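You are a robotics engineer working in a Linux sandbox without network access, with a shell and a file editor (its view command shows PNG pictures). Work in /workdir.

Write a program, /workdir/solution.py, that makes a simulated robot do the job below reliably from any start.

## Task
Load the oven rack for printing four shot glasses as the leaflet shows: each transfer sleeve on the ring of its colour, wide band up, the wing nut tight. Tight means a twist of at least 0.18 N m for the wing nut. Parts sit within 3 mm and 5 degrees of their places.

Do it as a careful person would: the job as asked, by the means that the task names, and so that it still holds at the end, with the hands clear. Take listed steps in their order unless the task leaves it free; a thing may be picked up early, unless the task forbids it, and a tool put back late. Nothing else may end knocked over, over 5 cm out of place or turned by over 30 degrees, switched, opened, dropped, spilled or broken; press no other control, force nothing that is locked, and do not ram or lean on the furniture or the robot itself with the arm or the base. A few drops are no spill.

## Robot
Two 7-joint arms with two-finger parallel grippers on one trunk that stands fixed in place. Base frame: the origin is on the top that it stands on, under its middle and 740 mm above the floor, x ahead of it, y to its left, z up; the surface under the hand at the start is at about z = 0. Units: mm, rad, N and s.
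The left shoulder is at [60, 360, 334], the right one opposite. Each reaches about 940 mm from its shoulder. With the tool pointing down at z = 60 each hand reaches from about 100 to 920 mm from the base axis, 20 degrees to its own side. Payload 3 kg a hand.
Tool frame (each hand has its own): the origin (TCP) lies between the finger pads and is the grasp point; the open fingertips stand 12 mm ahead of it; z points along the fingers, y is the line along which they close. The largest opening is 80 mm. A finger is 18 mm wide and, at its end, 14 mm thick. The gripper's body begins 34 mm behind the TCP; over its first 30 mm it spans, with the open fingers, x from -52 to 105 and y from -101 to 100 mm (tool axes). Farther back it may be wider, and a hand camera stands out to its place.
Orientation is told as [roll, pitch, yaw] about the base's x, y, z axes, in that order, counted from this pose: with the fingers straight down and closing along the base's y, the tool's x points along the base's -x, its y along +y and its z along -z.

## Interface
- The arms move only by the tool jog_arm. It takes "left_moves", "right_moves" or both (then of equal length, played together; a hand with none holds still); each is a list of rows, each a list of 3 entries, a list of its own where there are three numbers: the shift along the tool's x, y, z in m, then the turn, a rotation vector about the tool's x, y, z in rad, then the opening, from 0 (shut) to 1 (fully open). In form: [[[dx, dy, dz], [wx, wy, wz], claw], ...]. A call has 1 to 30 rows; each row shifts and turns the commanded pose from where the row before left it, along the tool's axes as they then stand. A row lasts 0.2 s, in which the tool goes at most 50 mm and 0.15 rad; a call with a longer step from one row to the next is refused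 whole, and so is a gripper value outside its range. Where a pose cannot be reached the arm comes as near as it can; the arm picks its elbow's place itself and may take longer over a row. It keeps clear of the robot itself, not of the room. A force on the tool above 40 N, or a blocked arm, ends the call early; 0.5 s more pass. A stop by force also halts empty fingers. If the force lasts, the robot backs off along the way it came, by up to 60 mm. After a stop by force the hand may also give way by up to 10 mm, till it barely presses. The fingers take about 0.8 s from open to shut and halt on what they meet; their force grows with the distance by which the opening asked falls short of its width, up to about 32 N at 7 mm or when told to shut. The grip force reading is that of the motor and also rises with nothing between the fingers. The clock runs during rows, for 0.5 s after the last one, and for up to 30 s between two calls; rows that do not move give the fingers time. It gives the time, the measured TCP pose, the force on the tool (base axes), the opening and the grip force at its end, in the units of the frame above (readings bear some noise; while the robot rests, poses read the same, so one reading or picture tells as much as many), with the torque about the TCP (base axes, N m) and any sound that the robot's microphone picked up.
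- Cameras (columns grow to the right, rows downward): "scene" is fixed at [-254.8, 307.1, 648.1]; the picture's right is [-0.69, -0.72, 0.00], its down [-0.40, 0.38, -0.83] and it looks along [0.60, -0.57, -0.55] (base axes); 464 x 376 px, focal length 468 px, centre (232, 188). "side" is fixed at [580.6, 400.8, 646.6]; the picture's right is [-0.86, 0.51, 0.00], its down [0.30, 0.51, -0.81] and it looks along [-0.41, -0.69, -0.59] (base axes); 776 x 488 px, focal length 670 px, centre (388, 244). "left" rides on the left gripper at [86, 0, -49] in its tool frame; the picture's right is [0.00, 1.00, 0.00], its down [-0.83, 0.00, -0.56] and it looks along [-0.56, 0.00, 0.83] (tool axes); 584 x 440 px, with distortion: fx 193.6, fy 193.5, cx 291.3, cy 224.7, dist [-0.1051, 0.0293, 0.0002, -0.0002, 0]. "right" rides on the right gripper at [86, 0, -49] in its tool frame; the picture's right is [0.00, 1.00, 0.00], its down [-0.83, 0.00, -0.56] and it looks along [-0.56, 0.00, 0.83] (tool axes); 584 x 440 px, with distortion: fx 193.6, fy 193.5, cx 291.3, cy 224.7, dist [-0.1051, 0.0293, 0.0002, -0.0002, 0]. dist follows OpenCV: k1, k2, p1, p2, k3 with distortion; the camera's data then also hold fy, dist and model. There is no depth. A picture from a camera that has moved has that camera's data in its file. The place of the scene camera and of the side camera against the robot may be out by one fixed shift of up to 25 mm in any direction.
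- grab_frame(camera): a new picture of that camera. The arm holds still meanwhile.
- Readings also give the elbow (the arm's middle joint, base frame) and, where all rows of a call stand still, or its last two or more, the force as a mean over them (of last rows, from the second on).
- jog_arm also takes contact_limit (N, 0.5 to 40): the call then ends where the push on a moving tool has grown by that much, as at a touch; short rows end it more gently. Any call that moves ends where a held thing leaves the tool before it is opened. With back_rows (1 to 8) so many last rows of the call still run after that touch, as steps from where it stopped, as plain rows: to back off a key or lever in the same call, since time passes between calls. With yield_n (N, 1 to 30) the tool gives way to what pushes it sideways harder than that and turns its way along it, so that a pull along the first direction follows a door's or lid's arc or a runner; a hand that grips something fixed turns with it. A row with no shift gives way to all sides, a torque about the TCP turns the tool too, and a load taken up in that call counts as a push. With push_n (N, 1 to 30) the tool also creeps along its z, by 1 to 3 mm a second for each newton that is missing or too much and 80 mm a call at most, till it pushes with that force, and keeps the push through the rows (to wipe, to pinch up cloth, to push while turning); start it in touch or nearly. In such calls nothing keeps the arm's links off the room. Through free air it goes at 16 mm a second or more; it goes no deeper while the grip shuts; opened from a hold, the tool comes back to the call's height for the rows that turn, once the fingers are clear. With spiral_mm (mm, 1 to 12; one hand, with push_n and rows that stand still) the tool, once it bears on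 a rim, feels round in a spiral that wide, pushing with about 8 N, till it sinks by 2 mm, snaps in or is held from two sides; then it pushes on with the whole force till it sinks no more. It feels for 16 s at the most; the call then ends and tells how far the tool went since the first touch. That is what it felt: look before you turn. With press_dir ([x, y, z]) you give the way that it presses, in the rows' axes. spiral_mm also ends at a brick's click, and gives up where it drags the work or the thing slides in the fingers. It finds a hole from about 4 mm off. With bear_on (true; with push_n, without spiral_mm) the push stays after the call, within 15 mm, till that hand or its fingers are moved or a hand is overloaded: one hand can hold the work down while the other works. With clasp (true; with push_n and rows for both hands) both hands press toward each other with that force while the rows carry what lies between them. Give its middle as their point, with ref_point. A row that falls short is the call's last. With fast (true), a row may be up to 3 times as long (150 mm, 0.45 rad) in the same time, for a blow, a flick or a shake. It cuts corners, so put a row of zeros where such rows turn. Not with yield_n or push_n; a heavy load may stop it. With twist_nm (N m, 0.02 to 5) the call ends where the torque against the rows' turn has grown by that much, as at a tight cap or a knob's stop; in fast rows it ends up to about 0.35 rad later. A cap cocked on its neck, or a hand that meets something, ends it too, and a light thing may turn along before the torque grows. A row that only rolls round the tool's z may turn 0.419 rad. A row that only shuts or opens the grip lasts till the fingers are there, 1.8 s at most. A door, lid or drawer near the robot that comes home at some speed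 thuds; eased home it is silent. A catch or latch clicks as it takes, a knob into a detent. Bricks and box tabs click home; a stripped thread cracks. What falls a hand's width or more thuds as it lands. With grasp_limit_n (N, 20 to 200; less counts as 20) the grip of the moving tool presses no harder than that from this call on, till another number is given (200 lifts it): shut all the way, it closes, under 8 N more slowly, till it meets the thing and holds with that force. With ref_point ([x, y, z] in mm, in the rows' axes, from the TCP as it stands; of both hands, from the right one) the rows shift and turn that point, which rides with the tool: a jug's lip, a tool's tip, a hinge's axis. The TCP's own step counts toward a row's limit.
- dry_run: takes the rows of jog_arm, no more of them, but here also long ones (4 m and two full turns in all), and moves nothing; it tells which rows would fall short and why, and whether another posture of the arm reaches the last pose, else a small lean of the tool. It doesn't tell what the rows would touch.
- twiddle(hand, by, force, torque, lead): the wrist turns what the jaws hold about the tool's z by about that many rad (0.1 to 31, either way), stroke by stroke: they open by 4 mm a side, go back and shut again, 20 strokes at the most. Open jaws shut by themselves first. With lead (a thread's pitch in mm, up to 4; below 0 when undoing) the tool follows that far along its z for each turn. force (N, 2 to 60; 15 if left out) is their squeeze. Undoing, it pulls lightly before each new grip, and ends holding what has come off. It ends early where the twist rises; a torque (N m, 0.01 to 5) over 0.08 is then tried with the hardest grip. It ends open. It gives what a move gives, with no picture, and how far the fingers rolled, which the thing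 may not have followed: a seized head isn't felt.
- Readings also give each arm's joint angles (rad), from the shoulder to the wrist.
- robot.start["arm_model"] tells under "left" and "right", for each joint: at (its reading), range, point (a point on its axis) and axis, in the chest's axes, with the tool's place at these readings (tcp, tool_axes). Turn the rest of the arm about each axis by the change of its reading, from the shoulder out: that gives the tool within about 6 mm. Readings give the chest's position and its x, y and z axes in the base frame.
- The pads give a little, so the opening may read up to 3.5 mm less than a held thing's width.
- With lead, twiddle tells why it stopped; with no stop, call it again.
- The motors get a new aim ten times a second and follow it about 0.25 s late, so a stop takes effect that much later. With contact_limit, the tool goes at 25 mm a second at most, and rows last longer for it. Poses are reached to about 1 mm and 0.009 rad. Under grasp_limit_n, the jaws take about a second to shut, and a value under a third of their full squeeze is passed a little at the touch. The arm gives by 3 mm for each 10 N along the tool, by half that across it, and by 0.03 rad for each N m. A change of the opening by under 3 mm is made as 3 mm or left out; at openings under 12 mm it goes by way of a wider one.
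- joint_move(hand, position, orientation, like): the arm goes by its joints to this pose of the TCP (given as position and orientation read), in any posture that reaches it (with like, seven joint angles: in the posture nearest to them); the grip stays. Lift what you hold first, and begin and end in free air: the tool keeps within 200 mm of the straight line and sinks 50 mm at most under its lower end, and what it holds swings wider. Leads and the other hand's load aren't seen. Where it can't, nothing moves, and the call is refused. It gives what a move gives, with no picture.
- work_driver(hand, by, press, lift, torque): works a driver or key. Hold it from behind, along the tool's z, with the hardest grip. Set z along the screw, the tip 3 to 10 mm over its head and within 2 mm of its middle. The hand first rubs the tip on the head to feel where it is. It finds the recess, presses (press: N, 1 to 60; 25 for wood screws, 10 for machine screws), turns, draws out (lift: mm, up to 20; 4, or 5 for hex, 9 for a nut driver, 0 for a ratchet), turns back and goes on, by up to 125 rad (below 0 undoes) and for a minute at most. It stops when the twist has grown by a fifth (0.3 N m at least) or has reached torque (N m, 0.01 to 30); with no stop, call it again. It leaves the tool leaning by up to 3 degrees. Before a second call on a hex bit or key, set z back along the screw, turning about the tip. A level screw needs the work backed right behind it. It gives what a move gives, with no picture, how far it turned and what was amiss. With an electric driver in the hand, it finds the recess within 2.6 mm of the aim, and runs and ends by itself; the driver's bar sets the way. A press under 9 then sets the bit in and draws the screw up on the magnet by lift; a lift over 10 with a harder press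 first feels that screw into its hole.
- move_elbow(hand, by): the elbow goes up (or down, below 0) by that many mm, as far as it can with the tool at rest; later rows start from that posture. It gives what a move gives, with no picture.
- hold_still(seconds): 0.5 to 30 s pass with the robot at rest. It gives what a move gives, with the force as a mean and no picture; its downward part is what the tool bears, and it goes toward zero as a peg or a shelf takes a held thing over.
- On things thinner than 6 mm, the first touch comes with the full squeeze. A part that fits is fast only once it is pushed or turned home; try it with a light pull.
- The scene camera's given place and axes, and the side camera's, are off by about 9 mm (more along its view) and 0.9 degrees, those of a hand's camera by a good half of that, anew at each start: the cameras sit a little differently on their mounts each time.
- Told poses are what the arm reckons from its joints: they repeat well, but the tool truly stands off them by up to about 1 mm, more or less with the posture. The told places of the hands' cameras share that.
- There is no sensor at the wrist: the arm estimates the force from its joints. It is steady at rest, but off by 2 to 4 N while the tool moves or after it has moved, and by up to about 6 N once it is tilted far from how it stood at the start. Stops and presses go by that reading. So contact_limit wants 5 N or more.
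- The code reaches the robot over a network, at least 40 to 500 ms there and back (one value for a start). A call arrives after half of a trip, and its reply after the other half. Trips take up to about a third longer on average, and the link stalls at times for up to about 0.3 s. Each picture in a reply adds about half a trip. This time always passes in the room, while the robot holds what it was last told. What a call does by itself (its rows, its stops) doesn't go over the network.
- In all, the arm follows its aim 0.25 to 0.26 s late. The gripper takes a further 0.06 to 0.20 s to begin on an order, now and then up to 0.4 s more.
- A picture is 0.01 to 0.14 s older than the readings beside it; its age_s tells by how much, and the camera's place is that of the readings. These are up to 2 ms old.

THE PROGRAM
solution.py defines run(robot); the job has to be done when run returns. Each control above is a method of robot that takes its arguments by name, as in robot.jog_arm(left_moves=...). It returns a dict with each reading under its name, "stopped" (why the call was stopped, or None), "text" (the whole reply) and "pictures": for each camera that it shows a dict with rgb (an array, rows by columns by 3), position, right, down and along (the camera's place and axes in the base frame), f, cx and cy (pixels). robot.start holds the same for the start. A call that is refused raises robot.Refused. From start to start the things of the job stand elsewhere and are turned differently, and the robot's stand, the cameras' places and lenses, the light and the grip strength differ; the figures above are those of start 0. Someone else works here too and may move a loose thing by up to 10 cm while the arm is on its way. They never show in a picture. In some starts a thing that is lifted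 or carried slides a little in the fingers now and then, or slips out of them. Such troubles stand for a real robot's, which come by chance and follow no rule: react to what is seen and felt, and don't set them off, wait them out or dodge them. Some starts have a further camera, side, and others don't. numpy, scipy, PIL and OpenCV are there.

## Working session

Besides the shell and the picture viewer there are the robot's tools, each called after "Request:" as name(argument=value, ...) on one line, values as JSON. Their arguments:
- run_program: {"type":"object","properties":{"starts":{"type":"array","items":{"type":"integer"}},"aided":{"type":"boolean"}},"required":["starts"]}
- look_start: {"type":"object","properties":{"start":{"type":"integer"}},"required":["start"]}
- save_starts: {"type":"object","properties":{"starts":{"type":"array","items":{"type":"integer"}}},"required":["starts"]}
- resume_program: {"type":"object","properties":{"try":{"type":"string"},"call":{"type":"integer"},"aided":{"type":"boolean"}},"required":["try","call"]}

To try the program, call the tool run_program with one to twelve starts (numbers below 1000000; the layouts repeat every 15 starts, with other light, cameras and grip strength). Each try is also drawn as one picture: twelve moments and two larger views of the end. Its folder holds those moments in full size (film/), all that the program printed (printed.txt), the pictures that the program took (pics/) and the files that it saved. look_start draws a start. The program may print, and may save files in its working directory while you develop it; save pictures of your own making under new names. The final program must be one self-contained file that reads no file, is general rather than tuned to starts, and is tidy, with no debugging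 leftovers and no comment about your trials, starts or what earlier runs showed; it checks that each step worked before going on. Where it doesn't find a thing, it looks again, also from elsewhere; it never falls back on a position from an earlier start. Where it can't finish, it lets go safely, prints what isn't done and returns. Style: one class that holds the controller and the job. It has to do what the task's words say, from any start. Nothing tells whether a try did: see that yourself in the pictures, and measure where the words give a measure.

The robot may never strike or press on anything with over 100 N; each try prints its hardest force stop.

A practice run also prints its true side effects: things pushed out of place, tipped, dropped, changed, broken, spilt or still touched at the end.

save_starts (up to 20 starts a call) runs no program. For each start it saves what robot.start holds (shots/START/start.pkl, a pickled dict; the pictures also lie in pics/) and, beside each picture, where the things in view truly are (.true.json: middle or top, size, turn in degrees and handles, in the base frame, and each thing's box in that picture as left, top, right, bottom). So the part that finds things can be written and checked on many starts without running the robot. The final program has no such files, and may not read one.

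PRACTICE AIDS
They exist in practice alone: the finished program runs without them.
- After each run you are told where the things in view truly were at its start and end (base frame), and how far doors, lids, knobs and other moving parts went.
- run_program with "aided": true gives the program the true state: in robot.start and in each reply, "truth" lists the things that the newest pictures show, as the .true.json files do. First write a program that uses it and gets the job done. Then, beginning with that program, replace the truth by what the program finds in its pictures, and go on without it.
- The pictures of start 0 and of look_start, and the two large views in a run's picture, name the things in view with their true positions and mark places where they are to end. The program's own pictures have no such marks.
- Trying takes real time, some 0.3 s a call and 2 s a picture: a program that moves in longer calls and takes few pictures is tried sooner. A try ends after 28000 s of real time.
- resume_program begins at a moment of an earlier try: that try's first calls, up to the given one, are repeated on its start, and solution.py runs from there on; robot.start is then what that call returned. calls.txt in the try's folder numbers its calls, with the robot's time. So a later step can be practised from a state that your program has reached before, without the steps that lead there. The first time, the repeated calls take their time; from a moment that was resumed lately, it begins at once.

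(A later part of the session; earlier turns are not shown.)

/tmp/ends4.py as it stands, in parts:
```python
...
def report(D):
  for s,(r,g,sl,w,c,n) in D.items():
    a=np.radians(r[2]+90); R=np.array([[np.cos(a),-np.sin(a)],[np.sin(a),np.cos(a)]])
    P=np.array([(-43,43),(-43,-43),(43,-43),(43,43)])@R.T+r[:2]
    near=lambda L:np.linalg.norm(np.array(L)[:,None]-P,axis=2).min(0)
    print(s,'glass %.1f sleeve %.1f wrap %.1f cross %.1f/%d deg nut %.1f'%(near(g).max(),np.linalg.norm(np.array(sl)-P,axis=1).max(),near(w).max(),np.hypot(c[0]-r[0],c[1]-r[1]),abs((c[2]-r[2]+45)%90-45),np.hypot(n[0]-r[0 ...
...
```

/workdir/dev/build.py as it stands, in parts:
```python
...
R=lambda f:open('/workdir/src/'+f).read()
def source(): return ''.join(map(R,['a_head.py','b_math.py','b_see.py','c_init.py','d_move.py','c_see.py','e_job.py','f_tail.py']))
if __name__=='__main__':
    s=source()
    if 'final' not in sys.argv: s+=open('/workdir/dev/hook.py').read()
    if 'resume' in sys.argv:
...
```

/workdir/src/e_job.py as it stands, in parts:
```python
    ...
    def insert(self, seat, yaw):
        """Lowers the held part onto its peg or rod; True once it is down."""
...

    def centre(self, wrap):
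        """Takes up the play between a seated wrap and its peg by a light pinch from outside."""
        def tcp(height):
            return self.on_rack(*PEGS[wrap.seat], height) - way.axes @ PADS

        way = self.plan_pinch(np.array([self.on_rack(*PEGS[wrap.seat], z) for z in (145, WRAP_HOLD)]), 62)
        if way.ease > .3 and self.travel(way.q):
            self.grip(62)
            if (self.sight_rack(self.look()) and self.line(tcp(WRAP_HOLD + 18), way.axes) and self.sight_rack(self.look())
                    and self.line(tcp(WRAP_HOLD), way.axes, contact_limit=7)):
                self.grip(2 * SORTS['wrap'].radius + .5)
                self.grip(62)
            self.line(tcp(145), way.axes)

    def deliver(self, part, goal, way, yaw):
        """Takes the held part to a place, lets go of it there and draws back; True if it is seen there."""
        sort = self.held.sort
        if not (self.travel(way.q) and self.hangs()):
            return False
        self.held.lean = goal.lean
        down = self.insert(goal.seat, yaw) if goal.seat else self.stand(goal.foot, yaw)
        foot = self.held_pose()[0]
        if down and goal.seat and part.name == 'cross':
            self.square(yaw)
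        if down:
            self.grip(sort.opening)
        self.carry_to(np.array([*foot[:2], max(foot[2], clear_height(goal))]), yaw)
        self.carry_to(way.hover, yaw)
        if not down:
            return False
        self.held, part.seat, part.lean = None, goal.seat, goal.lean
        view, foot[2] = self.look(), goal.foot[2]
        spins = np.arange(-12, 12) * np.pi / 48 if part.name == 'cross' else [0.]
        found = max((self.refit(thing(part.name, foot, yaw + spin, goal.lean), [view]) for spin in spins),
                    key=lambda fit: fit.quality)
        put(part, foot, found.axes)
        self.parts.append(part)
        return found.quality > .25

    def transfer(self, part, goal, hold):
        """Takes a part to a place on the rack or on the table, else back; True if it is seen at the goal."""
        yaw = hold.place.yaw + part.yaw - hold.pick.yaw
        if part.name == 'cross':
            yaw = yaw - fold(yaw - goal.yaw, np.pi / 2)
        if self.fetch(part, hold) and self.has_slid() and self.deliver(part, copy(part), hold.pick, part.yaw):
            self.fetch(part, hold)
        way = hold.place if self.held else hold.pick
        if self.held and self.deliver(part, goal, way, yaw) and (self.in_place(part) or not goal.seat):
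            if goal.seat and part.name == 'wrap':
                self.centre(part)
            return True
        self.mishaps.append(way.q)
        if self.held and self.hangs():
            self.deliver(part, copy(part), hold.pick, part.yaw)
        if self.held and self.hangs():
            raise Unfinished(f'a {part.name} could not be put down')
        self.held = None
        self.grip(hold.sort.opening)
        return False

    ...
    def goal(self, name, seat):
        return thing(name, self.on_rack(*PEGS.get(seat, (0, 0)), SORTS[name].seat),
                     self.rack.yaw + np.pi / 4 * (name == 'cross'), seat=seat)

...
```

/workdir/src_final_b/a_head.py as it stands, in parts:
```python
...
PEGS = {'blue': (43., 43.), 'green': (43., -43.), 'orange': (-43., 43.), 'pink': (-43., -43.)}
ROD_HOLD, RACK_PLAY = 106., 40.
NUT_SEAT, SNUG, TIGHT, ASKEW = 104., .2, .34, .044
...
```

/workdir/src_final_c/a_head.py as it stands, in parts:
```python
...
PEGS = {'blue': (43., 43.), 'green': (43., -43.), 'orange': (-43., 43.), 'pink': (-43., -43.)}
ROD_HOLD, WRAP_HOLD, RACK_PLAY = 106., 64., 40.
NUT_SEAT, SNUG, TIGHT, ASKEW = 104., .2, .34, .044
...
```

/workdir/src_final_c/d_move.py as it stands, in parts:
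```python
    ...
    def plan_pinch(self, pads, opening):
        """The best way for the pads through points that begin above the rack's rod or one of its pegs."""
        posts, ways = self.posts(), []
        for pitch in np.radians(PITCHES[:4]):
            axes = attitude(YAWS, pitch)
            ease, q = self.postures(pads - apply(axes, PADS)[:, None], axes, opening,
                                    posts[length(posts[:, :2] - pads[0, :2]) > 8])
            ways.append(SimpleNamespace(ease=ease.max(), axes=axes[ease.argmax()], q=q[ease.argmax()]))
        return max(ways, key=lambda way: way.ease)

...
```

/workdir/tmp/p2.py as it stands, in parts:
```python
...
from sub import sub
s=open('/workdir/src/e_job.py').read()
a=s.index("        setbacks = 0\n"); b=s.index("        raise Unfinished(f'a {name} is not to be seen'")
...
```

```bash
cd /workdir; python - <<'E'
import sys,re
sys.path.insert(0,'/workdir/dev'); from sub import sub
s=open('src/e_job.py').read()
a=s.index('    def centre(self, wrap):'); b=s.index('    def deliver(self')
s=s[:a]+s[b:]
s=s.replace("""            if goal.seat and part.name == 'wrap':
                self.centre(part)
""","")
open('src/e_job.py','w').write(s)
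sub('a_head.py','ROD_HOLD, WRAP_HOLD, RACK_PLAY = 106., 64., 40.','ROD_HOLD, RACK_PLAY = 106., 40.')
sub('d_move.py',"begin above the rack's rod or one of its pegs.","begin above the rack's rod.")
E
python dev/build.py final; diff solution_final_b.py solution.py; awk 'length>130' solution.py; md5sum solution.py; cp solution.py solution_final_d.py; cp -r src src_final_d
```

```text
1698 lines
767a768,777
>     def plan_pinch(self, pads, opening):
>         """The best way for the pads through points that begin above the rack's rod."""
>         posts, ways = self.posts(), []
>         for pitch in np.radians(PITCHES[:4]):
>             axes = attitude(YAWS, pitch)
>             ease, q = self.postures(pads - apply(axes, PADS)[:, None], axes, opening,
>                                     posts[length(posts[:, :2] - pads[0, :2]) > 8])
>             ways.append(SimpleNamespace(ease=ease.max(), axes=axes[ease.argmax()], q=q[ease.argmax()]))
>         return max(ways, key=lambda way: way.ease)
> 
1434,1442c1444,1446
<         best = (.15,)
<         posts = self.posts()
<         posts = posts[length(posts[:, :2] - self.rack.foot[:2]) > 8]
<         for pitch in np.radians([34, 26, 42, 50]):
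<             axes = attitude(YAWS, pitch)
<             pads = np.array([(*self.rack.foot[:2], 150), (*self.rack.foot[:2], ROD_HOLD), (*to, ROD_HOLD), (*to, 150)])
<             ease, q = self.postures(pads - apply(axes, PADS)[:, None], axes, 30, posts)
<             best = max(best, (ease.max(), axes[ease.argmax()], q[ease.argmax()]), key=lambda option: option[0])
<         if len(best) == 1 or not self.travel(best[2]):
---
>         here = self.rack.foot[:2]
>         way = self.plan_pinch(np.array([(*here, 150), (*here, ROD_HOLD), (*to, ROD_HOLD), (*to, 150)]), 30)
>         if way.ease < .15 or not self.travel(way.q):
1447,1448c1451,1452
<         start, there, lead = self.rack.foot, np.array([*to, 0.]), ROD_HOLD * UP - best[1] @ PADS
<         if self.line(start + lead + 30 * UP, best[1]) and self.line(start + lead, best[1], contact_limit=7):
---
>         start, there, lead = self.rack.foot, np.array([*to, 0.]), ROD_HOLD * UP - way.axes @ PADS
>         if self.line(start + lead + 30 * UP, way.axes) and self.line(start + lead, way.axes, contact_limit=7):
1456c1460
<         self.line(foot + lead + 45 * UP, best[1])
---
>         self.line(foot + lead + 45 * UP, way.axes)
1568a1573
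>         self.move_rack(thing('rack', self.rack.foot * (1, 1, 0), self.rack.yaw))
1583c1588
<             if tight and nut.foot[2] < max(NUT_SEAT + 2, loose.foot[2] - 6):
---
>             if tight and nut.foot[2] < max(NUT_SEAT + 2, loose.foot[2] - 4):
823437e4de4b6a6d828cb3087149c500  solution.py
```

Request:
run_program(starts=[267,268,269,270,271,272,273,274,275,276,277,278])

```text
start 267: the program ran to its end; ended at 1087 s after 591 calls; force stops 0; side effects: none; picture: runs/077_start267/film.png
truly, at the start (base frame, mm): oven rack middle [259.0, -403.0, 59.0], turned -93.0 degrees; white shot glass middle [229.0, -533.0, 40.0], turned -92.0 degrees; sunrise transfer sleeve middle [364.0, -609.0, 37.0], turned -84.0 degrees; silicone wrap middle [218.0, -250.0, 32.0], turned -88.0 degrees; white shot glass middle [292.0, -534.0, 40.0], turned -89.0 degrees; flower transfer sleeve middle [120.0, -576.0, 37.0], turned -43.0 degrees; silicone wrap middle [134.0, -160.0, 32.0], turned -78.0 degrees; white shot glass middle [443.0, -446.0, 40.0], turned -108.0 degrees; mountain transfer sleeve middle [457.0, -539.0, 37.0], turned -23.0 degrees; silicone wrap middle [321.0, -257.0, 32.0], turned -96.0 degrees; white shot glass middle [367.0, -528.0, 40.0], turned -90.0 degrees; wave transfer sleeve middle [288.0, -595.0, 37.0], turned 6.0 degrees; silicone wrap middle [280.0, -151.0, 32.0], turned -72.0 degrees; hold-down cross middle [429.0, -213.0, 8.0], turned -80.0 degrees; wing nut middle [429.0, -312.0, 11.0], turned -17.0 degrees; shipping label middle [412.0, -65.0, 75.0], turned -90.0 degrees
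truly, at the end (base frame, mm): oven rack middle [284.0, -395.0, 59.0], turned -93.0 degrees; white shot glass middle [324.0, -441.0, 48.0], turned -45.0 degrees; sunrise transfer sleeve middle [243.0, -349.0, 45.0], turned -105.0 degrees; silicone wrap middle [324.0, -440.0, 40.0], turned -110.0 degrees; white shot glass middle [329.0, -355.0, 48.0], turned -159.0 degrees; flower transfer sleeve middle [239.0, -436.0, 45.0], turned -102.0 degrees; silicone wrap middle [328.0, -356.0, 40.0], turned -150.0 degrees; white shot glass middle [243.0, -350.0, 48.0], turned -119.0 degrees; mountain transfer sleeve middle [324.0, -440.0, 45.0], turned -90.0 degrees; silicone wrap middle [239.0, -435.0, 40.0], turned -129.0 degrees; white shot glass middle [238.0, -435.0, 48.0], turned -168.0 degrees; wave transfer sleeve middle [328.0, -355.0, 45.0], turned 10.0 degrees; silicone wrap middle [243.0, -349.0, 40.0], turned -148.0 degrees; hold-down cross middle [284.0, -395.0, 96.0], turned -3.0 degrees; wing nut middle [284.0, -395.0, 115.0], turned -30.0 degrees
The rack is loaded and the wing nut is tight.

start 268: the program ran to its end; ended at 841 s after 535 calls; force stops 0; side effects: none; picture: runs/077_start268/film.png
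truly, at the start (base frame, mm): oven rack middle [269.0, -391.0, 59.0], turned -89.0 degrees; white shot glass middle [229.0, -532.0, 40.0], turned -96.0 degrees; sunrise transfer sleeve middle [362.0, -598.0, 37.0], turned -90.0 degrees; silicone wrap middle [219.0, -258.0, 32.0], turned -92.0 degrees; white shot glass middle [290.0, -526.0, 40.0], turned -90.0 degrees; silicone wrap middle [161.0, -162.0, 32.0], turned -93.0 degrees; white shot glass middle [439.0, -470.0, 40.0], turned -85.0 degrees; mountain transfer sleeve middle [443.0, -629.0, 37.0], turned -59.0 degrees; silicone wrap middle [298.0, -252.0, 32.0], turned -96.0 degrees; white shot glass middle [420.0, -526.0, 40.0], turned -92.0 degrees; wave transfer sleeve middle [259.0, -604.0, 37.0], turned -54.0 degrees; silicone wrap middle [293.0, -146.0, 32.0], turned -86.0 degrees; hold-down cross middle [419.0, -216.0, 8.0], turned -94.0 degrees; wing nut middle [427.0, -393.0, 11.0], turned 2.0 degrees; leaflet middle [605.0, -426.0, 139.0], turned -89.0 degrees; shipping label middle [412.0, -65.0, 75.0], turned -90.0 degrees
truly, at the end (base frame, mm): oven rack middle [281.0, -383.0, 59.0], turned -90.0 degrees; white shot glass middle [325.0, -426.0, 48.0], turned -104.0 degrees; sunrise transfer sleeve middle [238.0, -340.0, 45.0], turned -104.0 degrees; silicone wrap middle [324.0, -425.0, 40.0], turned -94.0 degrees; white shot glass middle [324.0, -340.0, 48.0], turned -105.0 degrees; flower transfer sleeve middle [238.0, -426.0, 45.0], turned -119.0 degrees; silicone wrap middle [324.0, -340.0, 40.0], turned -129.0 degrees; white shot glass middle [238.0, -427.0, 48.0], turned 133.0 degrees; mountain transfer sleeve middle [324.0, -425.0, 45.0], turned -170.0 degrees; silicone wrap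 middle [238.0, -426.0, 40.0], turned -142.0 degrees; white shot glass middle [238.0, -340.0, 48.0], turned 111.0 degrees; wave transfer sleeve middle [324.0, -341.0, 45.0], turned -55.0 degrees; silicone wrap middle [238.0, -339.0, 40.0], turned -176.0 degrees; hold-down cross middle [281.0, -383.0, 96.0], turned 0.0 degrees; wing nut middle [281.0, -383.0, 115.0], turned -98.0 degrees
The rack is loaded and the wing nut is tight.

start 269: the program ran to its end; ended at 841 s after 519 calls; force stops 0; side effects: none; picture: runs/077_start269/film.png
truly, at the start (base frame, mm): oven rack middle [255.0, -380.0, 59.0], turned -87.0 degrees; white shot glass middle [161.0, -513.0, 40.0], turned -75.0 degrees; sunrise transfer sleeve middle [366.0, -614.0, 37.0], turned -85.0 degrees; silicone wrap middle [223.0, -245.0, 32.0], turned -91.0 degrees; white shot glass middle [280.0, -516.0, 40.0], turned -86.0 degrees; flower transfer sleeve middle [162.0, -581.0, 37.0], turned -53.0 degrees; silicone wrap middle [200.0, -149.0, 32.0], turned -107.0 degrees; white shot glass middle [358.0, -534.0, 40.0], turned -93.0 degrees; mountain transfer sleeve middle [434.0, -626.0, 37.0], turned -46.0 degrees; silicone wrap middle [305.0, -245.0, 32.0], turned -92.0 degrees; white shot glass middle [446.0, -501.0, 40.0], turned -55.0 degrees; wave transfer sleeve middle [247.0, -594.0, 37.0], turned -63.0 degrees; silicone wrap middle [303.0, -154.0, 32.0], turned -86.0 degrees; hold-down cross middle [419.0, -244.0, 8.0], turned -92.0 degrees; wing nut middle [420.0, -429.0, 11.0], turned -5.0 degrees; shipping label middle [412.0, -65.0, 75.0], turned -90.0 degrees
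truly, at the end (base frame, mm): oven rack middle [285.0, -392.0, 59.0], turned -87.0 degrees; white shot glass middle [330.0, -432.0, 48.0], turned -72.0 degrees; sunrise transfer sleeve middle [240.0, -351.0, 45.0], turned -89.0 degrees; silicone wrap middle [330.0, -433.0, 40.0], turned -98.0 degrees; white shot glass middle [325.0, -347.0, 48.0], turned -89.0 degrees; flower transfer sleeve middle [244.0, -438.0, 45.0], turned -117.0 degrees; silicone wrap middle [326.0, -347.0, 40.0], turned -174.0 degrees; white shot glass middle [245.0, -439.0, 48.0], turned -156.0 degrees; mountain transfer sleeve middle [330.0, -433.0, 45.0], turned -103.0 degrees; silicone wrap middle [244.0, -438.0, 40.0], turned -144.0 degrees; white shot glass middle [240.0, -352.0, 48.0], turned -74.0 degrees; wave transfer sleeve middle [325.0, -347.0, 45.0], turned -106.0 degrees; silicone wrap middle [241.0, -351.0, 40.0], turned -163.0 degrees; hold-down cross middle [285.0, -392.0, 96.0], turned 2.0 degrees; wing nut middle [285.0, -392.0, 115.0], turned -33.0 degrees
The rack is loaded and the wing nut is tight.

start 270: the program ran to its end; ended at 1595 s after 980 calls; force stops 2, the hardest at 40 N; side effects: none; picture: runs/077_start270/film.png
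truly, at the start (base frame, mm): oven rack middle [234.0, -286.0, 59.0], turned -90.0 degrees; white shot glass middle [179.0, -428.0, 40.0], turned -70.0 degrees; sunrise transfer sleeve middle [370.0, -455.0, 37.0], turned -89.0 degrees; silicone wrap middle [223.0, -147.0, 32.0], turned -76.0 degrees; white shot glass middle [292.0, -414.0, 40.0], turned -76.0 degrees; flower transfer sleeve middle [160.0, -494.0, 37.0], turned -84.0 degrees; silicone wrap middle [106.0, -93.0, 32.0], turned -85.0 degrees; white shot glass middle [446.0, -367.0, 40.0], turned -96.0 degrees; mountain transfer sleeve middle [464.0, -524.0, 37.0], turned -86.0 degrees; silicone wrap middle [299.0, -148.0, 32.0], turned -80.0 degrees; white shot glass middle [371.0, -392.0, 40.0], turned -81.0 degrees; wave transfer sleeve middle [302.0, -522.0, 37.0], turned -15.0 degrees; silicone wrap middle [275.0, -54.0, 32.0], turned -96.0 degrees; hold-down cross middle [456.0, -108.0, 8.0], turned -102.0 degrees; wing nut middle [369.0, -242.0, 11.0], turned -18.0 degrees; shipping label middle [412.0, 35.0, 75.0], turned -90.0 degrees
truly, at the end (base frame, mm): oven rack middle [255.0, -267.0, 59.0], turned -90.0 degrees; white shot glass middle [298.0, -223.0, 48.0], turned 34.0 degrees; sunrise transfer sleeve middle [212.0, -223.0, 45.0], turned -164.0 degrees; silicone wrap middle [296.0, -223.0, 40.0], turned -107.0 degrees; white shot glass middle [298.0, -310.0, 48.0], turned -39.0 degrees; flower transfer sleeve middle [212.0, -309.0, 45.0], turned 19.0 degrees; silicone wrap middle [297.0, -309.0, 40.0], turned -1.0 degrees; white shot glass middle [211.0, -223.0, 48.0], turned 121.0 degrees; mountain transfer sleeve middle [297.0, -309.0, 45.0], turned -161.0 degrees; silicone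 wrap middle [211.0, -223.0, 40.0], turned -96.0 degrees; white shot glass middle [212.0, -309.0, 48.0], turned 122.0 degrees; wave transfer sleeve middle [297.0, -223.0, 45.0], turned -3.0 degrees; silicone wrap middle [212.0, -310.0, 40.0], turned 146.0 degrees; hold-down cross middle [255.0, -267.0, 96.0], turned 0.0 degrees; wing nut middle [255.0, -267.0, 115.0], turned 137.0 degrees
The rack is loaded and the wing nut is tight.

start 271: the program ran to its end; ended at 806 s after 564 calls; force stops 0; side effects: none; picture: runs/077_start271/film.png
truly, at the start (base frame, mm): oven rack middle [291.0, -398.0, 59.0], turned -94.0 degrees; white shot glass middle [159.0, -516.0, 40.0], turned -101.0 degrees; sunrise transfer sleeve middle [362.0, -618.0, 37.0], turned -89.0 degrees; silicone wrap middle [179.0, -243.0, 32.0], turned -71.0 degrees; white shot glass middle [236.0, -532.0, 40.0], turned -91.0 degrees; silicone wrap middle [209.0, -144.0, 32.0], turned -96.0 degrees; white shot glass middle [436.0, -427.0, 40.0], turned -63.0 degrees; mountain transfer sleeve middle [437.0, -595.0, 37.0], turned -39.0 degrees; silicone wrap middle [299.0, -257.0, 32.0], turned -101.0 degrees; white shot glass middle [454.0, -502.0, 40.0], turned -60.0 degrees; wave transfer sleeve middle [303.0, -536.0, 37.0], turned -28.0 degrees; silicone wrap middle [289.0, -176.0, 32.0], turned -61.0 degrees; hold-down cross middle [426.0, -220.0, 8.0], turned -96.0 degrees; wing nut middle [439.0, -345.0, 11.0], turned 4.0 degrees; leaflet middle [658.0, 175.0, 139.0], turned -90.0 degrees; shipping label middle [412.0, -65.0, 75.0], turned -90.0 degrees
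truly, at the end (base frame, mm): oven rack middle [294.0, -394.0, 59.0], turned -94.0 degrees; white shot glass middle [334.0, -440.0, 48.0], turned -112.0 degrees; sunrise transfer sleeve middle [253.0, -350.0, 45.0], turned -106.0 degrees; silicone wrap middle [332.0, -440.0, 40.0], turned -62.0 degrees; white shot glass middle [339.0, -354.0, 48.0], turned -95.0 degrees; flower transfer sleeve middle [247.0, -434.0, 45.0], turned 167.0 degrees; silicone wrap middle [247.0, -435.0, 40.0], turned -130.0 degrees; white shot glass middle [248.0, -434.0, 48.0], turned 150.0 degrees; mountain transfer sleeve middle [333.0, -440.0, 45.0], turned 123.0 degrees; silicone wrap middle [338.0, -352.0, 40.0], turned -75.0 degrees; white shot glass middle [253.0, -349.0, 48.0], turned -161.0 degrees; wave transfer sleeve middle [339.0, -353.0, 45.0], turned -50.0 degrees; silicone wrap middle [253.0, -350.0, 40.0], turned -151.0 degrees; hold-down cross middle [294.0, -395.0, 96.0], turned -4.0 degrees; wing nut middle [294.0, -395.0, 115.0], turned 77.0 degrees
The rack is loaded and the wing nut is tight.

start 272: the program ran to its end; ended at 940 s after 673 calls; force stops 0; side effects: none; picture: runs/077_start272/film.png
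truly, at the start (base frame, mm): oven rack middle [239.0, -287.0, 59.0], turned -90.0 degrees; white shot glass middle [177.0, -419.0, 40.0], turned -105.0 degrees; sunrise transfer sleeve middle [303.0, -422.0, 37.0], turned -103.0 degrees; silicone wrap middle [237.0, -137.0, 32.0], turned -86.0 degrees; white shot glass middle [381.0, -329.0, 40.0], turned -99.0 degrees; flower transfer sleeve middle [218.0, -494.0, 37.0], turned -66.0 degrees; silicone wrap middle [101.0, -93.0, 32.0], turned -77.0 degrees; white shot glass middle [460.0, -367.0, 40.0], turned -110.0 degrees; mountain transfer sleeve middle [429.0, -486.0, 37.0], turned -58.0 degrees; silicone wrap middle [314.0, -138.0, 32.0], turned -77.0 degrees; white shot glass middle [371.0, -405.0, 40.0], turned -124.0 degrees; wave transfer sleeve middle [315.0, -494.0, 37.0], turned -20.0 degrees; silicone wrap middle [235.0, -46.0, 32.0], turned -90.0 degrees; hold-down cross middle [431.0, -116.0, 8.0], turned -93.0 degrees; wing nut middle [445.0, -304.0, 11.0], turned -2.0 degrees; shipping label middle [412.0, 35.0, 75.0], turned -90.0 degrees
truly, at the end (base frame, mm): oven rack middle [268.0, -258.0, 59.0], turned -90.0 degrees; white shot glass middle [311.0, -215.0, 48.0], turned -22.0 degrees; sunrise transfer sleeve middle [223.0, -216.0, 45.0], turned -96.0 degrees; silicone wrap middle [309.0, -300.0, 40.0], turned -123.0 degrees; white shot glass middle [224.0, -216.0, 48.0], turned 14.0 degrees; flower transfer sleeve middle [225.0, -301.0, 45.0], turned -124.0 degrees; silicone wrap middle [310.0, -215.0, 40.0], turned 23.0 degrees; white shot glass middle [225.0, -301.0, 48.0], turned 84.0 degrees; mountain transfer sleeve middle [310.0, -301.0, 45.0], turned 107.0 degrees; silicone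 wrap middle [223.0, -215.0, 40.0], turned -70.0 degrees; white shot glass middle [311.0, -301.0, 48.0], turned -146.0 degrees; wave transfer sleeve middle [310.0, -215.0, 45.0], turned -21.0 degrees; silicone wrap middle [226.0, -300.0, 40.0], turned -149.0 degrees; hold-down cross middle [268.0, -258.0, 96.0], turned 0.0 degrees; wing nut middle [268.0, -258.0, 115.0], turned -161.0 degrees
truly, parts that move: brown carton back bottom flap turns from 90 (shut) to 0 (open) degrees: 0 at the start, 0 to 0 on the way, 0 at the end
The rack is loaded and the wing nut is tight.

start 273: the program ran to its end; ended at 1045 s after 585 calls; force stops 0; side effects: none; picture: runs/077_start273/film.png
truly, at the start (base frame, mm): oven rack middle [261.0, -397.0, 59.0], turned -90.0 degrees; sunrise transfer sleeve middle [359.0, -591.0, 37.0], turned -79.0 degrees; silicone wrap middle [229.0, -237.0, 32.0], turned -90.0 degrees; white shot glass middle [383.0, -430.0, 40.0], turned -91.0 degrees; flower transfer sleeve middle [209.0, -601.0, 37.0], turned -93.0 degrees; silicone wrap middle [117.0, -171.0, 32.0], turned -60.0 degrees; white shot glass middle [466.0, -409.0, 40.0], turned -71.0 degrees; mountain transfer sleeve middle [452.0, -551.0, 37.0], turned -60.0 degrees; silicone wrap middle [317.0, -263.0, 32.0], turned -82.0 degrees; white shot glass middle [450.0, -477.0, 40.0], turned -73.0 degrees; wave transfer sleeve middle [277.0, -615.0, 37.0], turned -49.0 degrees; silicone wrap middle [287.0, -151.0, 32.0], turned -73.0 degrees; hold-down cross middle [435.0, -229.0, 8.0], turned -83.0 degrees; wing nut middle [451.0, -331.0, 11.0], turned -10.0 degrees; shipping label middle [412.0, -65.0, 75.0], turned -90.0 degrees; label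 feeder middle [438.0, -65.0, 38.0], turned -90.0 degrees
truly, at the end (base frame, mm): oven rack middle [279.0, -378.0, 59.0], turned -83.0 degrees; white shot glass middle [327.0, -416.0, 48.0], turned -105.0 degrees; sunrise transfer sleeve middle [232.0, -341.0, 45.0], turned -80.0 degrees; silicone wrap middle [316.0, -329.0, 40.0], turned -130.0 degrees; white shot glass middle [316.0, -329.0, 48.0], turned -54.0 degrees; flower transfer sleeve middle [241.0, -426.0, 45.0], turned -169.0 degrees; silicone wrap middle [327.0, -416.0, 40.0], turned -74.0 degrees; white shot glass middle [231.0, -341.0, 48.0], turned -169.0 degrees; mountain transfer sleeve middle [327.0, -416.0, 45.0], turned -151.0 degrees; silicone wrap middle [241.0, -427.0, 40.0], turned -138.0 degrees; white shot glass middle [242.0, -426.0, 48.0], turned 136.0 degrees; wave transfer sleeve middle [316.0, -329.0, 45.0], turned -65.0 degrees; silicone wrap middle [232.0, -340.0, 40.0], turned 140.0 degrees; hold-down cross middle [279.0, -378.0, 96.0], turned 7.0 degrees; wing nut middle [279.0, -378.0, 115.0], turned 114.0 degrees
The rack is loaded and the wing nut is tight.

start 274: the program ran to its end; ended at 817 s after 535 calls; force stops 0; side effects: none; picture: runs/077_start274/film.png
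truly, at the start (base frame, mm): oven rack middle [269.0, -400.0, 59.0], turned -92.0 degrees; white shot glass middle [128.0, -497.0, 40.0], turned -79.0 degrees; sunrise transfer sleeve middle [359.0, -607.0, 37.0], turned -94.0 degrees; silicone wrap middle [179.0, -263.0, 32.0], turned -100.0 degrees; white shot glass middle [286.0, -529.0, 40.0], turned -88.0 degrees; flower transfer sleeve middle [182.0, -627.0, 37.0], turned -102.0 degrees; silicone wrap middle [157.0, -143.0, 32.0], turned -91.0 degrees; white shot glass middle [407.0, -419.0, 40.0], turned -115.0 degrees; mountain transfer sleeve middle [449.0, -632.0, 37.0], turned -52.0 degrees; silicone wrap middle [277.0, -240.0, 32.0], turned -84.0 degrees; white shot glass middle [423.0, -515.0, 40.0], turned -64.0 degrees; wave transfer sleeve middle [347.0, -530.0, 37.0], turned -15.0 degrees; silicone wrap middle [268.0, -149.0, 32.0], turned -83.0 degrees; hold-down cross middle [422.0, -206.0, 8.0], turned -87.0 degrees; wing nut middle [446.0, -321.0, 11.0], turned -28.0 degrees; shipping label middle [412.0, -65.0, 75.0], turned -90.0 degrees
truly, at the end (base frame, mm): oven rack middle [287.0, -395.0, 59.0], turned -93.0 degrees; white shot glass middle [326.0, -440.0, 48.0], turned -90.0 degrees; sunrise transfer sleeve middle [246.0, -349.0, 45.0], turned -112.0 degrees; silicone wrap middle [327.0, -439.0, 40.0], turned -130.0 degrees; white shot glass middle [332.0, -354.0, 48.0], turned -155.0 degrees; flower transfer sleeve middle [241.0, -437.0, 45.0], turned 142.0 degrees; silicone wrap middle [331.0, -354.0, 40.0], turned -140.0 degrees; white shot glass middle [242.0, -436.0, 48.0], turned 145.0 degrees; mountain transfer sleeve middle [327.0, -439.0, 45.0], turned -175.0 degrees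; silicone wrap middle [242.0, -438.0, 40.0], turned -163.0 degrees; white shot glass middle [246.0, -350.0, 48.0], turned -157.0 degrees; wave transfer sleeve middle [331.0, -354.0, 45.0], turned -23.0 degrees; silicone wrap middle [246.0, -349.0, 40.0], turned 165.0 degrees; hold-down cross middle [286.0, -395.0, 96.0], turned -3.0 degrees; wing nut middle [287.0, -395.0, 115.0], turned 102.0 degrees
The rack is loaded and the wing nut is tight.

start 275: the program ran to its end; ended at 1226 s after 698 calls; force stops 0; side effects: none; picture: runs/077_start275/film.png
truly, at the start (base frame, mm): oven rack middle [245.0, -390.0, 59.0], turned -93.0 degrees; white shot glass middle [208.0, -525.0, 40.0], turned -97.0 degrees; sunrise transfer sleeve middle [363.0, -638.0, 37.0], turned -83.0 degrees; silicone wrap middle [220.0, -243.0, 32.0], turned -114.0 degrees; white shot glass middle [290.0, -532.0, 40.0], turned -94.0 degrees; flower transfer sleeve middle [171.0, -632.0, 37.0], turned -51.0 degrees; silicone wrap middle [169.0, -147.0, 32.0], turned -106.0 degrees; white shot glass middle [403.0, -463.0, 40.0], turned -78.0 degrees; mountain transfer sleeve middle [448.0, -568.0, 37.0], turned -65.0 degrees; silicone wrap middle [313.0, -253.0, 32.0], turned -97.0 degrees; white shot glass middle [377.0, -529.0, 40.0], turned -105.0 degrees; wave transfer sleeve middle [279.0, -599.0, 37.0], turned -47.0 degrees; silicone wrap middle [298.0, -154.0, 32.0], turned -82.0 degrees; hold-down cross middle [425.0, -210.0, 8.0], turned -84.0 degrees; wing nut middle [459.0, -346.0, 11.0], turned -53.0 degrees; shipping label middle [412.0, -65.0, 75.0], turned -90.0 degrees
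truly, at the end (base frame, mm): oven rack middle [279.0, -375.0, 59.0], turned -91.0 degrees; white shot glass middle [322.0, -419.0, 48.0], turned -113.0 degrees; sunrise transfer sleeve middle [237.0, -332.0, 45.0], turned -105.0 degrees; silicone wrap middle [321.0, -417.0, 40.0], turned -150.0 degrees; white shot glass middle [323.0, -334.0, 48.0], turned -146.0 degrees; flower transfer sleeve middle [236.0, -418.0, 45.0], turned -107.0 degrees; silicone wrap middle [322.0, -334.0, 40.0], turned -143.0 degrees; white shot glass middle [235.0, -418.0, 48.0], turned 154.0 degrees; mountain transfer sleeve middle [321.0, -418.0, 45.0], turned 107.0 degrees; silicone wrap middle [236.0, -418.0, 40.0], turned -139.0 degrees; white shot glass middle [237.0, -332.0, 48.0], turned -90.0 degrees; wave transfer sleeve middle [322.0, -334.0, 45.0], turned -84.0 degrees; silicone wrap middle [237.0, -332.0, 40.0], turned -150.0 degrees; hold-down cross middle [279.0, -376.0, 96.0], turned -2.0 degrees; wing nut middle [279.0, -375.0, 115.0], turned 110.0 degrees
The rack is loaded and the wing nut is tight.

start 276: the program ran to its end; ended at 1145 s after 767 calls; force stops 0; side effects: none; picture: runs/077_start276/film.png
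truly, at the start (base frame, mm): oven rack middle [237.0, -397.0, 59.0], turned -85.0 degrees; white shot glass middle [224.0, -534.0, 40.0], turned -97.0 degrees; sunrise transfer sleeve middle [365.0, -624.0, 37.0], turned -108.0 degrees; silicone wrap middle [176.0, -252.0, 32.0], turned -97.0 degrees; white shot glass middle [294.0, -531.0, 40.0], turned -83.0 degrees; flower transfer sleeve middle [156.0, -561.0, 37.0], turned -49.0 degrees; silicone wrap middle [234.0, -159.0, 32.0], turned -95.0 degrees; white shot glass middle [403.0, -406.0, 40.0], turned -85.0 degrees; mountain transfer sleeve middle [450.0, -617.0, 37.0], turned -38.0 degrees; silicone wrap middle [266.0, -240.0, 32.0], turned -107.0 degrees; white shot glass middle [394.0, -498.0, 40.0], turned -88.0 degrees; wave transfer sleeve middle [260.0, -609.0, 37.0], turned -50.0 degrees; silicone wrap middle [305.0, -165.0, 32.0], turned -90.0 degrees; hold-down cross middle [414.0, -226.0, 8.0], turned -96.0 degrees; wing nut middle [445.0, -345.0, 11.0], turned -17.0 degrees; shipping label middle [412.0, -65.0, 75.0], turned -90.0 degrees
truly, at the end (base frame, mm): oven rack middle [244.0, -373.0, 59.0], turned -85.0 degrees; white shot glass middle [291.0, -414.0, 48.0], turned -118.0 degrees; sunrise transfer sleeve middle [197.0, -334.0, 45.0], turned -127.0 degrees; silicone wrap middle [290.0, -412.0, 40.0], turned -149.0 degrees; white shot glass middle [283.0, -327.0, 48.0], turned -101.0 degrees; flower transfer sleeve middle [205.0, -419.0, 45.0], turned -89.0 degrees; silicone wrap middle [204.0, -419.0, 40.0], turned -155.0 degrees; white shot glass middle [204.0, -420.0, 48.0], turned 159.0 degrees; mountain transfer sleeve middle [291.0, -413.0, 45.0], turned -110.0 degrees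; silicone wrap middle [282.0, -327.0, 40.0], turned -149.0 degrees; white shot glass middle [197.0, -334.0, 48.0], turned -98.0 degrees; wave transfer sleeve middle [283.0, -327.0, 45.0], turned -146.0 degrees; silicone wrap middle [196.0, -333.0, 40.0], turned 2.0 degrees; hold-down cross middle [418.0, -349.0, 8.0], turned -172.0 degrees; wing nut middle [448.0, -344.0, 11.0], turned -74.0 degrees
Stopped: a cross is not to be seen. Not done: the cross, the wing nut, tightening it.

start 277: the program ran to its end; ended at 760 s after 580 calls; force stops 0; side effects: none; picture: runs/077_start277/film.png
truly, at the start (base frame, mm): oven rack middle [255.0, -291.0, 59.0], turned -81.0 degrees; white shot glass middle [211.0, -423.0, 40.0], turned -88.0 degrees; sunrise transfer sleeve middle [434.0, -406.0, 37.0], turned -114.0 degrees; silicone wrap middle [104.0, -204.0, 32.0], turned -76.0 degrees; white shot glass middle [290.0, -426.0, 40.0], turned -90.0 degrees; flower transfer sleeve middle [181.0, -501.0, 37.0], turned -49.0 degrees; silicone wrap middle [118.0, -63.0, 32.0], turned -85.0 degrees; white shot glass middle [441.0, -341.0, 40.0], turned -79.0 degrees; mountain transfer sleeve middle [371.0, -494.0, 37.0], turned -80.0 degrees; silicone wrap middle [346.0, -138.0, 32.0], turned -78.0 degrees; white shot glass middle [509.0, -333.0, 40.0], turned -90.0 degrees; wave transfer sleeve middle [265.0, -536.0, 37.0], turned -31.0 degrees; silicone wrap middle [250.0, -89.0, 32.0], turned -108.0 degrees; hold-down cross middle [461.0, -130.0, 8.0], turned -85.0 degrees; wing nut middle [424.0, -261.0, 11.0], turned -49.0 degrees; leaflet middle [628.0, -232.0, 139.0], turned -90.0 degrees
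truly, at the end (base frame, mm): oven rack middle [271.0, -291.0, 59.0], turned -82.0 degrees; white shot glass middle [308.0, -242.0, 48.0], turned -5.0 degrees; sunrise transfer sleeve middle [222.0, -255.0, 45.0], turned -113.0 degrees; silicone wrap middle [307.0, -243.0, 40.0], turned -100.0 degrees; white shot glass middle [320.0, -327.0, 48.0], turned -59.0 degrees; flower transfer sleeve middle [235.0, -339.0, 45.0], turned -101.0 degrees; silicone wrap middle [321.0, -328.0, 40.0], turned -32.0 degrees; white shot glass middle [223.0, -255.0, 48.0], turned -56.0 degrees; mountain transfer sleeve middle [320.0, -328.0, 45.0], turned -124.0 degrees; silicone wrap middle [236.0, -339.0, 40.0], turned 152.0 degrees; white shot glass middle [234.0, -339.0, 48.0], turned 83.0 degrees; wave transfer sleeve middle [307.0, -242.0, 45.0], turned -53.0 degrees; silicone wrap middle [222.0, -254.0, 40.0], turned -61.0 degrees; hold-down cross middle [271.0, -290.0, 96.0], turned 9.0 degrees; wing nut middle [271.0, -291.0, 115.0], turned -34.0 degrees
The rack is loaded and the wing nut is tight.

start 278: the program ran to its end; ended at 783 s after 540 calls; force stops 0; side effects: none; picture: runs/077_start278/film.png
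truly, at the start (base frame, mm): oven rack middle [238.0, -386.0, 59.0], turned -93.0 degrees; white shot glass middle [198.0, -528.0, 40.0], turned -104.0 degrees; sunrise transfer sleeve middle [295.0, -527.0, 37.0], turned -104.0 degrees; silicone wrap middle [226.0, -246.0, 32.0], turned -90.0 degrees; white shot glass middle [395.0, -438.0, 40.0], turned -116.0 degrees; flower transfer sleeve middle [134.0, -516.0, 37.0], turned -87.0 degrees; silicone wrap middle [157.0, -185.0, 32.0], turned -89.0 degrees; white shot glass middle [475.0, -437.0, 40.0], turned -97.0 degrees; mountain transfer sleeve middle [501.0, -580.0, 37.0], turned -60.0 degrees; silicone wrap middle [306.0, -248.0, 32.0], turned -88.0 degrees; white shot glass middle [421.0, -504.0, 40.0], turned -109.0 degrees; wave transfer sleeve middle [330.0, -629.0, 37.0], turned -44.0 degrees; silicone wrap middle [259.0, -149.0, 32.0], turned -111.0 degrees; hold-down cross middle [437.0, -218.0, 8.0], turned -89.0 degrees; wing nut middle [412.0, -336.0, 11.0], turned -12.0 degrees; shipping label middle [412.0, -65.0, 75.0], turned -90.0 degrees
truly, at the end (base frame, mm): oven rack middle [274.0, -370.0, 59.0], turned -93.0 degrees; white shot glass middle [315.0, -415.0, 48.0], turned -121.0 degrees; sunrise transfer sleeve middle [234.0, -324.0, 45.0], turned -59.0 degrees; silicone wrap middle [318.0, -328.0, 40.0], turned -113.0 degrees; white shot glass middle [318.0, -329.0, 48.0], turned -88.0 degrees; flower transfer sleeve middle [230.0, -412.0, 45.0], turned -112.0 degrees; silicone wrap middle [313.0, -414.0, 40.0], turned -127.0 degrees; white shot glass middle [234.0, -325.0, 48.0], turned 163.0 degrees; mountain transfer sleeve middle [314.0, -414.0, 45.0], turned 119.0 degrees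; silicone wrap middle [231.0, -411.0, 40.0], turned -113.0 degrees; white shot glass middle [229.0, -412.0, 48.0], turned -142.0 degrees; wave transfer sleeve middle [318.0, -329.0, 45.0], turned -106.0 degrees; silicone wrap middle [234.0, -323.0, 40.0], turned 179.0 degrees; hold-down cross middle [274.0, -370.0, 96.0], turned -3.0 degrees; wing nut middle [274.0, -370.0, 115.0], turned -24.0 degrees
The rack is loaded and the wing nut is tight.
```

```bash
cd /workdir; cat > /tmp/ends5.py <<'E'
import sys; sys.path.insert(0,'/tmp')
from ends4 import report
report({
267:((284,-395,-93),[(324,-441),(329,-355),(243,-350),(238,-435)],[(243,-349),(239,-436),(324,-440),(328,-355)],[(324,-440),(328,-356),(239,-435),(243,-349)],(284,-395,-3),(284,-395)),
268:((281,-383,-90),[(325,-426),(324,-340),(238,-427),(238,-340)],[(238,-340),(238,-426),(324,-425),(324,-341)],[(324,-425),(324,-340),(238,-426),(238,-339)],(281,-383,0),(281,-383)),
269:((285,-392,-87),[(330,-432),(325,-347),(245,-439),(240,-352)],[(240,-351),(244,-438),(330,-433),(325,-347)],[(330,-433),(326,-347),(244,-438),(241,-351)],(285,-392,2),(285,-392)),
270:((255,-267,-90),[(298,-223),(298,-310),(211,-223),(212,-309)],[(212,-223),(212,-309),(297,-309),(297,-223)],[(296,-223),(297,-309),(211,-223),(212,-310)],(255,-267,0),(255,-267)),
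271:((294,-394,-94),[(334,-440),(339,-354),(248,-434),(253,-349)],[(253,-350),(247,-434),(333,-440),(339,-353)],[(332,-440),(247,-435),(338,-352),(253,-350)],(294,-395,-4),(294,-395)),
272:((268,-258,-90),[(311,-215),(224,-216),(225,-301),(311,-301)],[(223,-216),(225,-301),(310,-301),(310,-215)],[(309,-300),(310,-215),(223,-215),(226,-300)],(268,-258,0),(268,-258)),
273:((279,-378,-83),[(327,-416),(316,-329),(231,-341),(242,-426)],[(232,-341),(241,-426),(327,-416),(316,-329)],[(316,-329),(327,-416),(241,-427),(232,-340)],(279,-378,7),(279,-378)),
274:((287,-395,-93),[(326,-440),(332,-354),(242,-436),(246,-350)],[(246,-349),(241,-437),(327,-439),(331,-354)],[(327,-439),(331,-354),(242,-438),(246,-349)],(286,-395,-3),(287,-395)),
275:((279,-375,-91),[(322,-419),(323,-334),(235,-418),(237,-332)],[(237,-332),(236,-418),(321,-418),(322,-334)],[(321,-417),(322,-334),(236,-418),(237,-332)],(279,-376,-2),(279,-375)),
277:((271,-291,-82),[(308,-242),(320,-327),(223,-255),(234,-339)],[(222,-255),(235,-339),(320,-328),(307,-242)],[(307,-243),(321,-328),(236,-339),(222,-254)],(271,-290,9),(271,-291)),
278:((274,-370,-93),[(315,-415),(318,-329),(234,-325),(229,-412)],[(234,-324),(230,-412),(314,-414),(318,-329)],[(318,-328),(313,-414),(231,-411),(234,-323)],(274,-370,-3),(274,-370))})
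E
python /tmp/ends5.py; sed -n 200,420p src/c_see.py
```

```text
267 glass 1.1 sleeve 1.4 wrap 2.1 cross 0.0/0 deg nut 0.0 [0.9 0.7 0.7 2.1]
268 glass 1.0 sleeve 1.0 wrap 1.0 cross 0.0/0 deg nut 0.0 [1. 0. 1. 0.]
269 glass 1.9 sleeve 0.9 wrap 1.2 cross 0.0/1 deg nut 0.0 [1.2 0.9 0.4 0.4]
270 glass 1.4 sleeve 1.4 wrap 2.2 cross 0.0/0 deg nut 0.0 [1.4 0.  1.4 2.2]
271 glass 1.4 sleeve 2.2 wrap 2.8 cross 1.0/0 deg nut 1.0 [2.2 1.6 1.9 2.8]
272 glass 1.4 sleeve 2.2 wrap 2.2 cross 0.0/0 deg nut 0.0 [2.  1.4 2.2 1. ]
273 glass 1.2 sleeve 1.2 wrap 1.2 cross 0.0/0 deg nut 0.0 [1.1 1.2 0.6 1.2]
274 glass 1.7 sleeve 1.5 wrap 2.3 cross 1.0/0 deg nut 0.0 [0.9 2.3 1.4 1.2]
275 glass 1.3 sleeve 1.4 wrap 1.8 cross 1.0/1 deg nut 0.0 [0.8 1.1 1.8 1.4]
277 glass 0.8 sleeve 0.8 wrap 1.7 cross 1.0/1 deg nut 0.0 [0.6 1.7 1.5 0.8]
278 glass 1.3 sleeve 1.8 wrap 2.2 cross 0.0/0 deg nut 0.0 [1.9 2.2 2.1 1.8]
        points, marks = part.foot + np.array([[(x, y, 80) for y in (-5, 0, 5)] for x in (-8, 10)]) @ part.axes.T, []
        for view in views:
            ray = view.eye - points[0, 1]
            if ray @ part.axes[:, 2] > .3 * length(ray) and in_sight(view, points, self.blockers()).all():
                upper, lower = sample(view.rgb, project(view, points))
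                marks.append(np.log(upper.mean() / lower.mean()))
        return np.median(marks or 0)

    def shows(self, part, views):
        """Whether the pictures bear out a part on its seat: a sleeve by its wide band, a wrap by its dark, plain wall."""
        if part.name == 'sleeve':
            return np.median([likeness(tint, part.seat).mean() for tint, _ in self.walls(part, views, BAND)] or 1) > .25
        if part.name == 'wrap':
            return np.median([light + 2 * length(tint).mean() for tint, light in self.walls(part, views, MOTIF)] or 0) < .75
        return self.refit(part, views, rise=3).quality > .35

    def off_rack(self, points):
        return (abs((points - self.rack.foot) @ self.rack.axes)[..., :2] - PLATE_HALF).max(-1)

    def outlying(self, points):
        """Which points lie far from all the places where parts have stood, once there are such."""
        away = cKDTree(self.ground).query(points[..., :2])[0]
        return (away > 130) & np.isfinite(away)

    def find_wall(self, views):
        """The first long line on the table beyond the rack and the parts, else a line just beyond them."""
        outermost = min(item.foot[1] for item in self.parts + [self.rack])
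        field, places = edges_from_above(views, 0), table_points(0)
        lines = cv2.blur(-field[abs(places[:, 0, 0] - 300) < 220, :, 0].mean(0)[None], (3, 1))[0]
        lines[places[0, :, 1] > outermost - 25] = 0
        return places[0, lines.argmax(), 1] + 3 if lines.max() > .4 else outermost - 45

    def map_clutter(self, views):
        """Upright posts that cover all else that stands on the table; specks in the air are left out."""
        clouds = [stereo(view, sorted(views, key=lambda other: length(other.eye - view.eye)
                                      + 200 * length(other.axes[:, 2] - view.axes[:, 2]))[1:5]) for view in views]
        sure = [cloud[cKDTree(np.vstack(clouds[:k] + clouds[k + 1:])).query(cloud, 4)[0][:, -1] < 7]
                for k, cloud in enumerate(clouds)]
        points = np.vstack(sure)
        points = points[(points[:, 2] > 12) & (self.off_rack(points) > 14) & (points[:, 1] > self.wall + 25)
                        & (length(points[:, :2] - SHOULDER[:2]) > 130) & (length(points[:, :2] + SHOULDER[:2] * (-1, 1)) > 130)]
        known = self.blockers()
        points = points[(length(points[:, None, :2] - known[:, :2]) - known[:, 3]).min(1, initial=99) > 13]
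        points = points[cKDTree(points).query(points, 12)[0][:, -1] < 15]
        uncovered, posts = points[np.argsort(-points[:, 2])], []
        while len(uncovered):
            x, y, z = uncovered[0]
            radius = 6 + z / 16
            if np.ptp(points[length(points[:, :2] - (x, y)) < 3 * radius], axis=0).max() > z / 4:
                posts.append((x, y, radius, z + 3))
            uncovered = uncovered[length(uncovered[:, :2] - (x, y)) > 1.4 * radius]
        return np.reshape(posts, (-1, 4))

    def survey(self, doubted=None):
        """Finds the rack, the loose parts and all that is in the way, each time from somewhat different places.

        doubted: a sort whose seated parts have to be seen again.
        """
        self.parts = [part for part in self.parts if part.seat]
        self.clutter, offset = np.vstack([self.clutter, UNSEEN]), self.random.uniform(-20, 20, 3) * bool(self.rack)
        views = self.views_from(HIGH_STATIONS, offset)
        if not self.find_rack(views):
            views += self.views_from(SPARE_STATIONS, offset)
            if not self.find_rack(views):
                raise Unfinished('the rack is not to be seen')
        high = len(views)
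        if self.home is None:
            self.home = self.rack.foot[:2]
        views += self.views_from(RACK_STATIONS, self.rack.foot)
        self.calibrate(self.rack, views)
        self.parts = [part for part in self.parts if part.name != doubted or self.shows(part, views)]
        for spare in (SPARE_STATIONS, ()):
            self.parts = [part for part in self.parts if part.seat]
            if doubted == 'nut' and self.missing('nut'):
                self.parts += self.spot_dropped_nut(views)
            for name in ('sleeve', 'wrap', 'cross', 'nut', 'glass'):
                self.parts += self.spot_parts(views, name, self.missing(name)) if self.missing(name) else []
            if not any(map(self.missing, SORTS)):
                break
            views += self.views_from(spare, offset)
        for part in self.parts:
            if not part.seat:
                found = self.refit(part, views, (2, 1.5))
                propped = self.refit(part, views, (8, 6, 4, 2.5, 1.5), rise=8, tilt=8)
                if propped.quality > found.quality + .12 and propped.foot[2] > 2:
                    found = propped
                put(part, found.foot, found.axes)
                self.ground = np.vstack([self.ground, part.foot[:2]])
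        self.wall = self.find_wall(views)
        self.clutter = self.map_clutter(views[:high])
        for name in [name for name in ROUND for _ in range(self.missing(name))]:
            self.parts += self.spot_fallen(views, name)
            self.clutter = self.map_clutter(views[:high])

    def missing(self, name):
        return len(self.seats(name)) - sum(part.name == name for part in self.parts)
```

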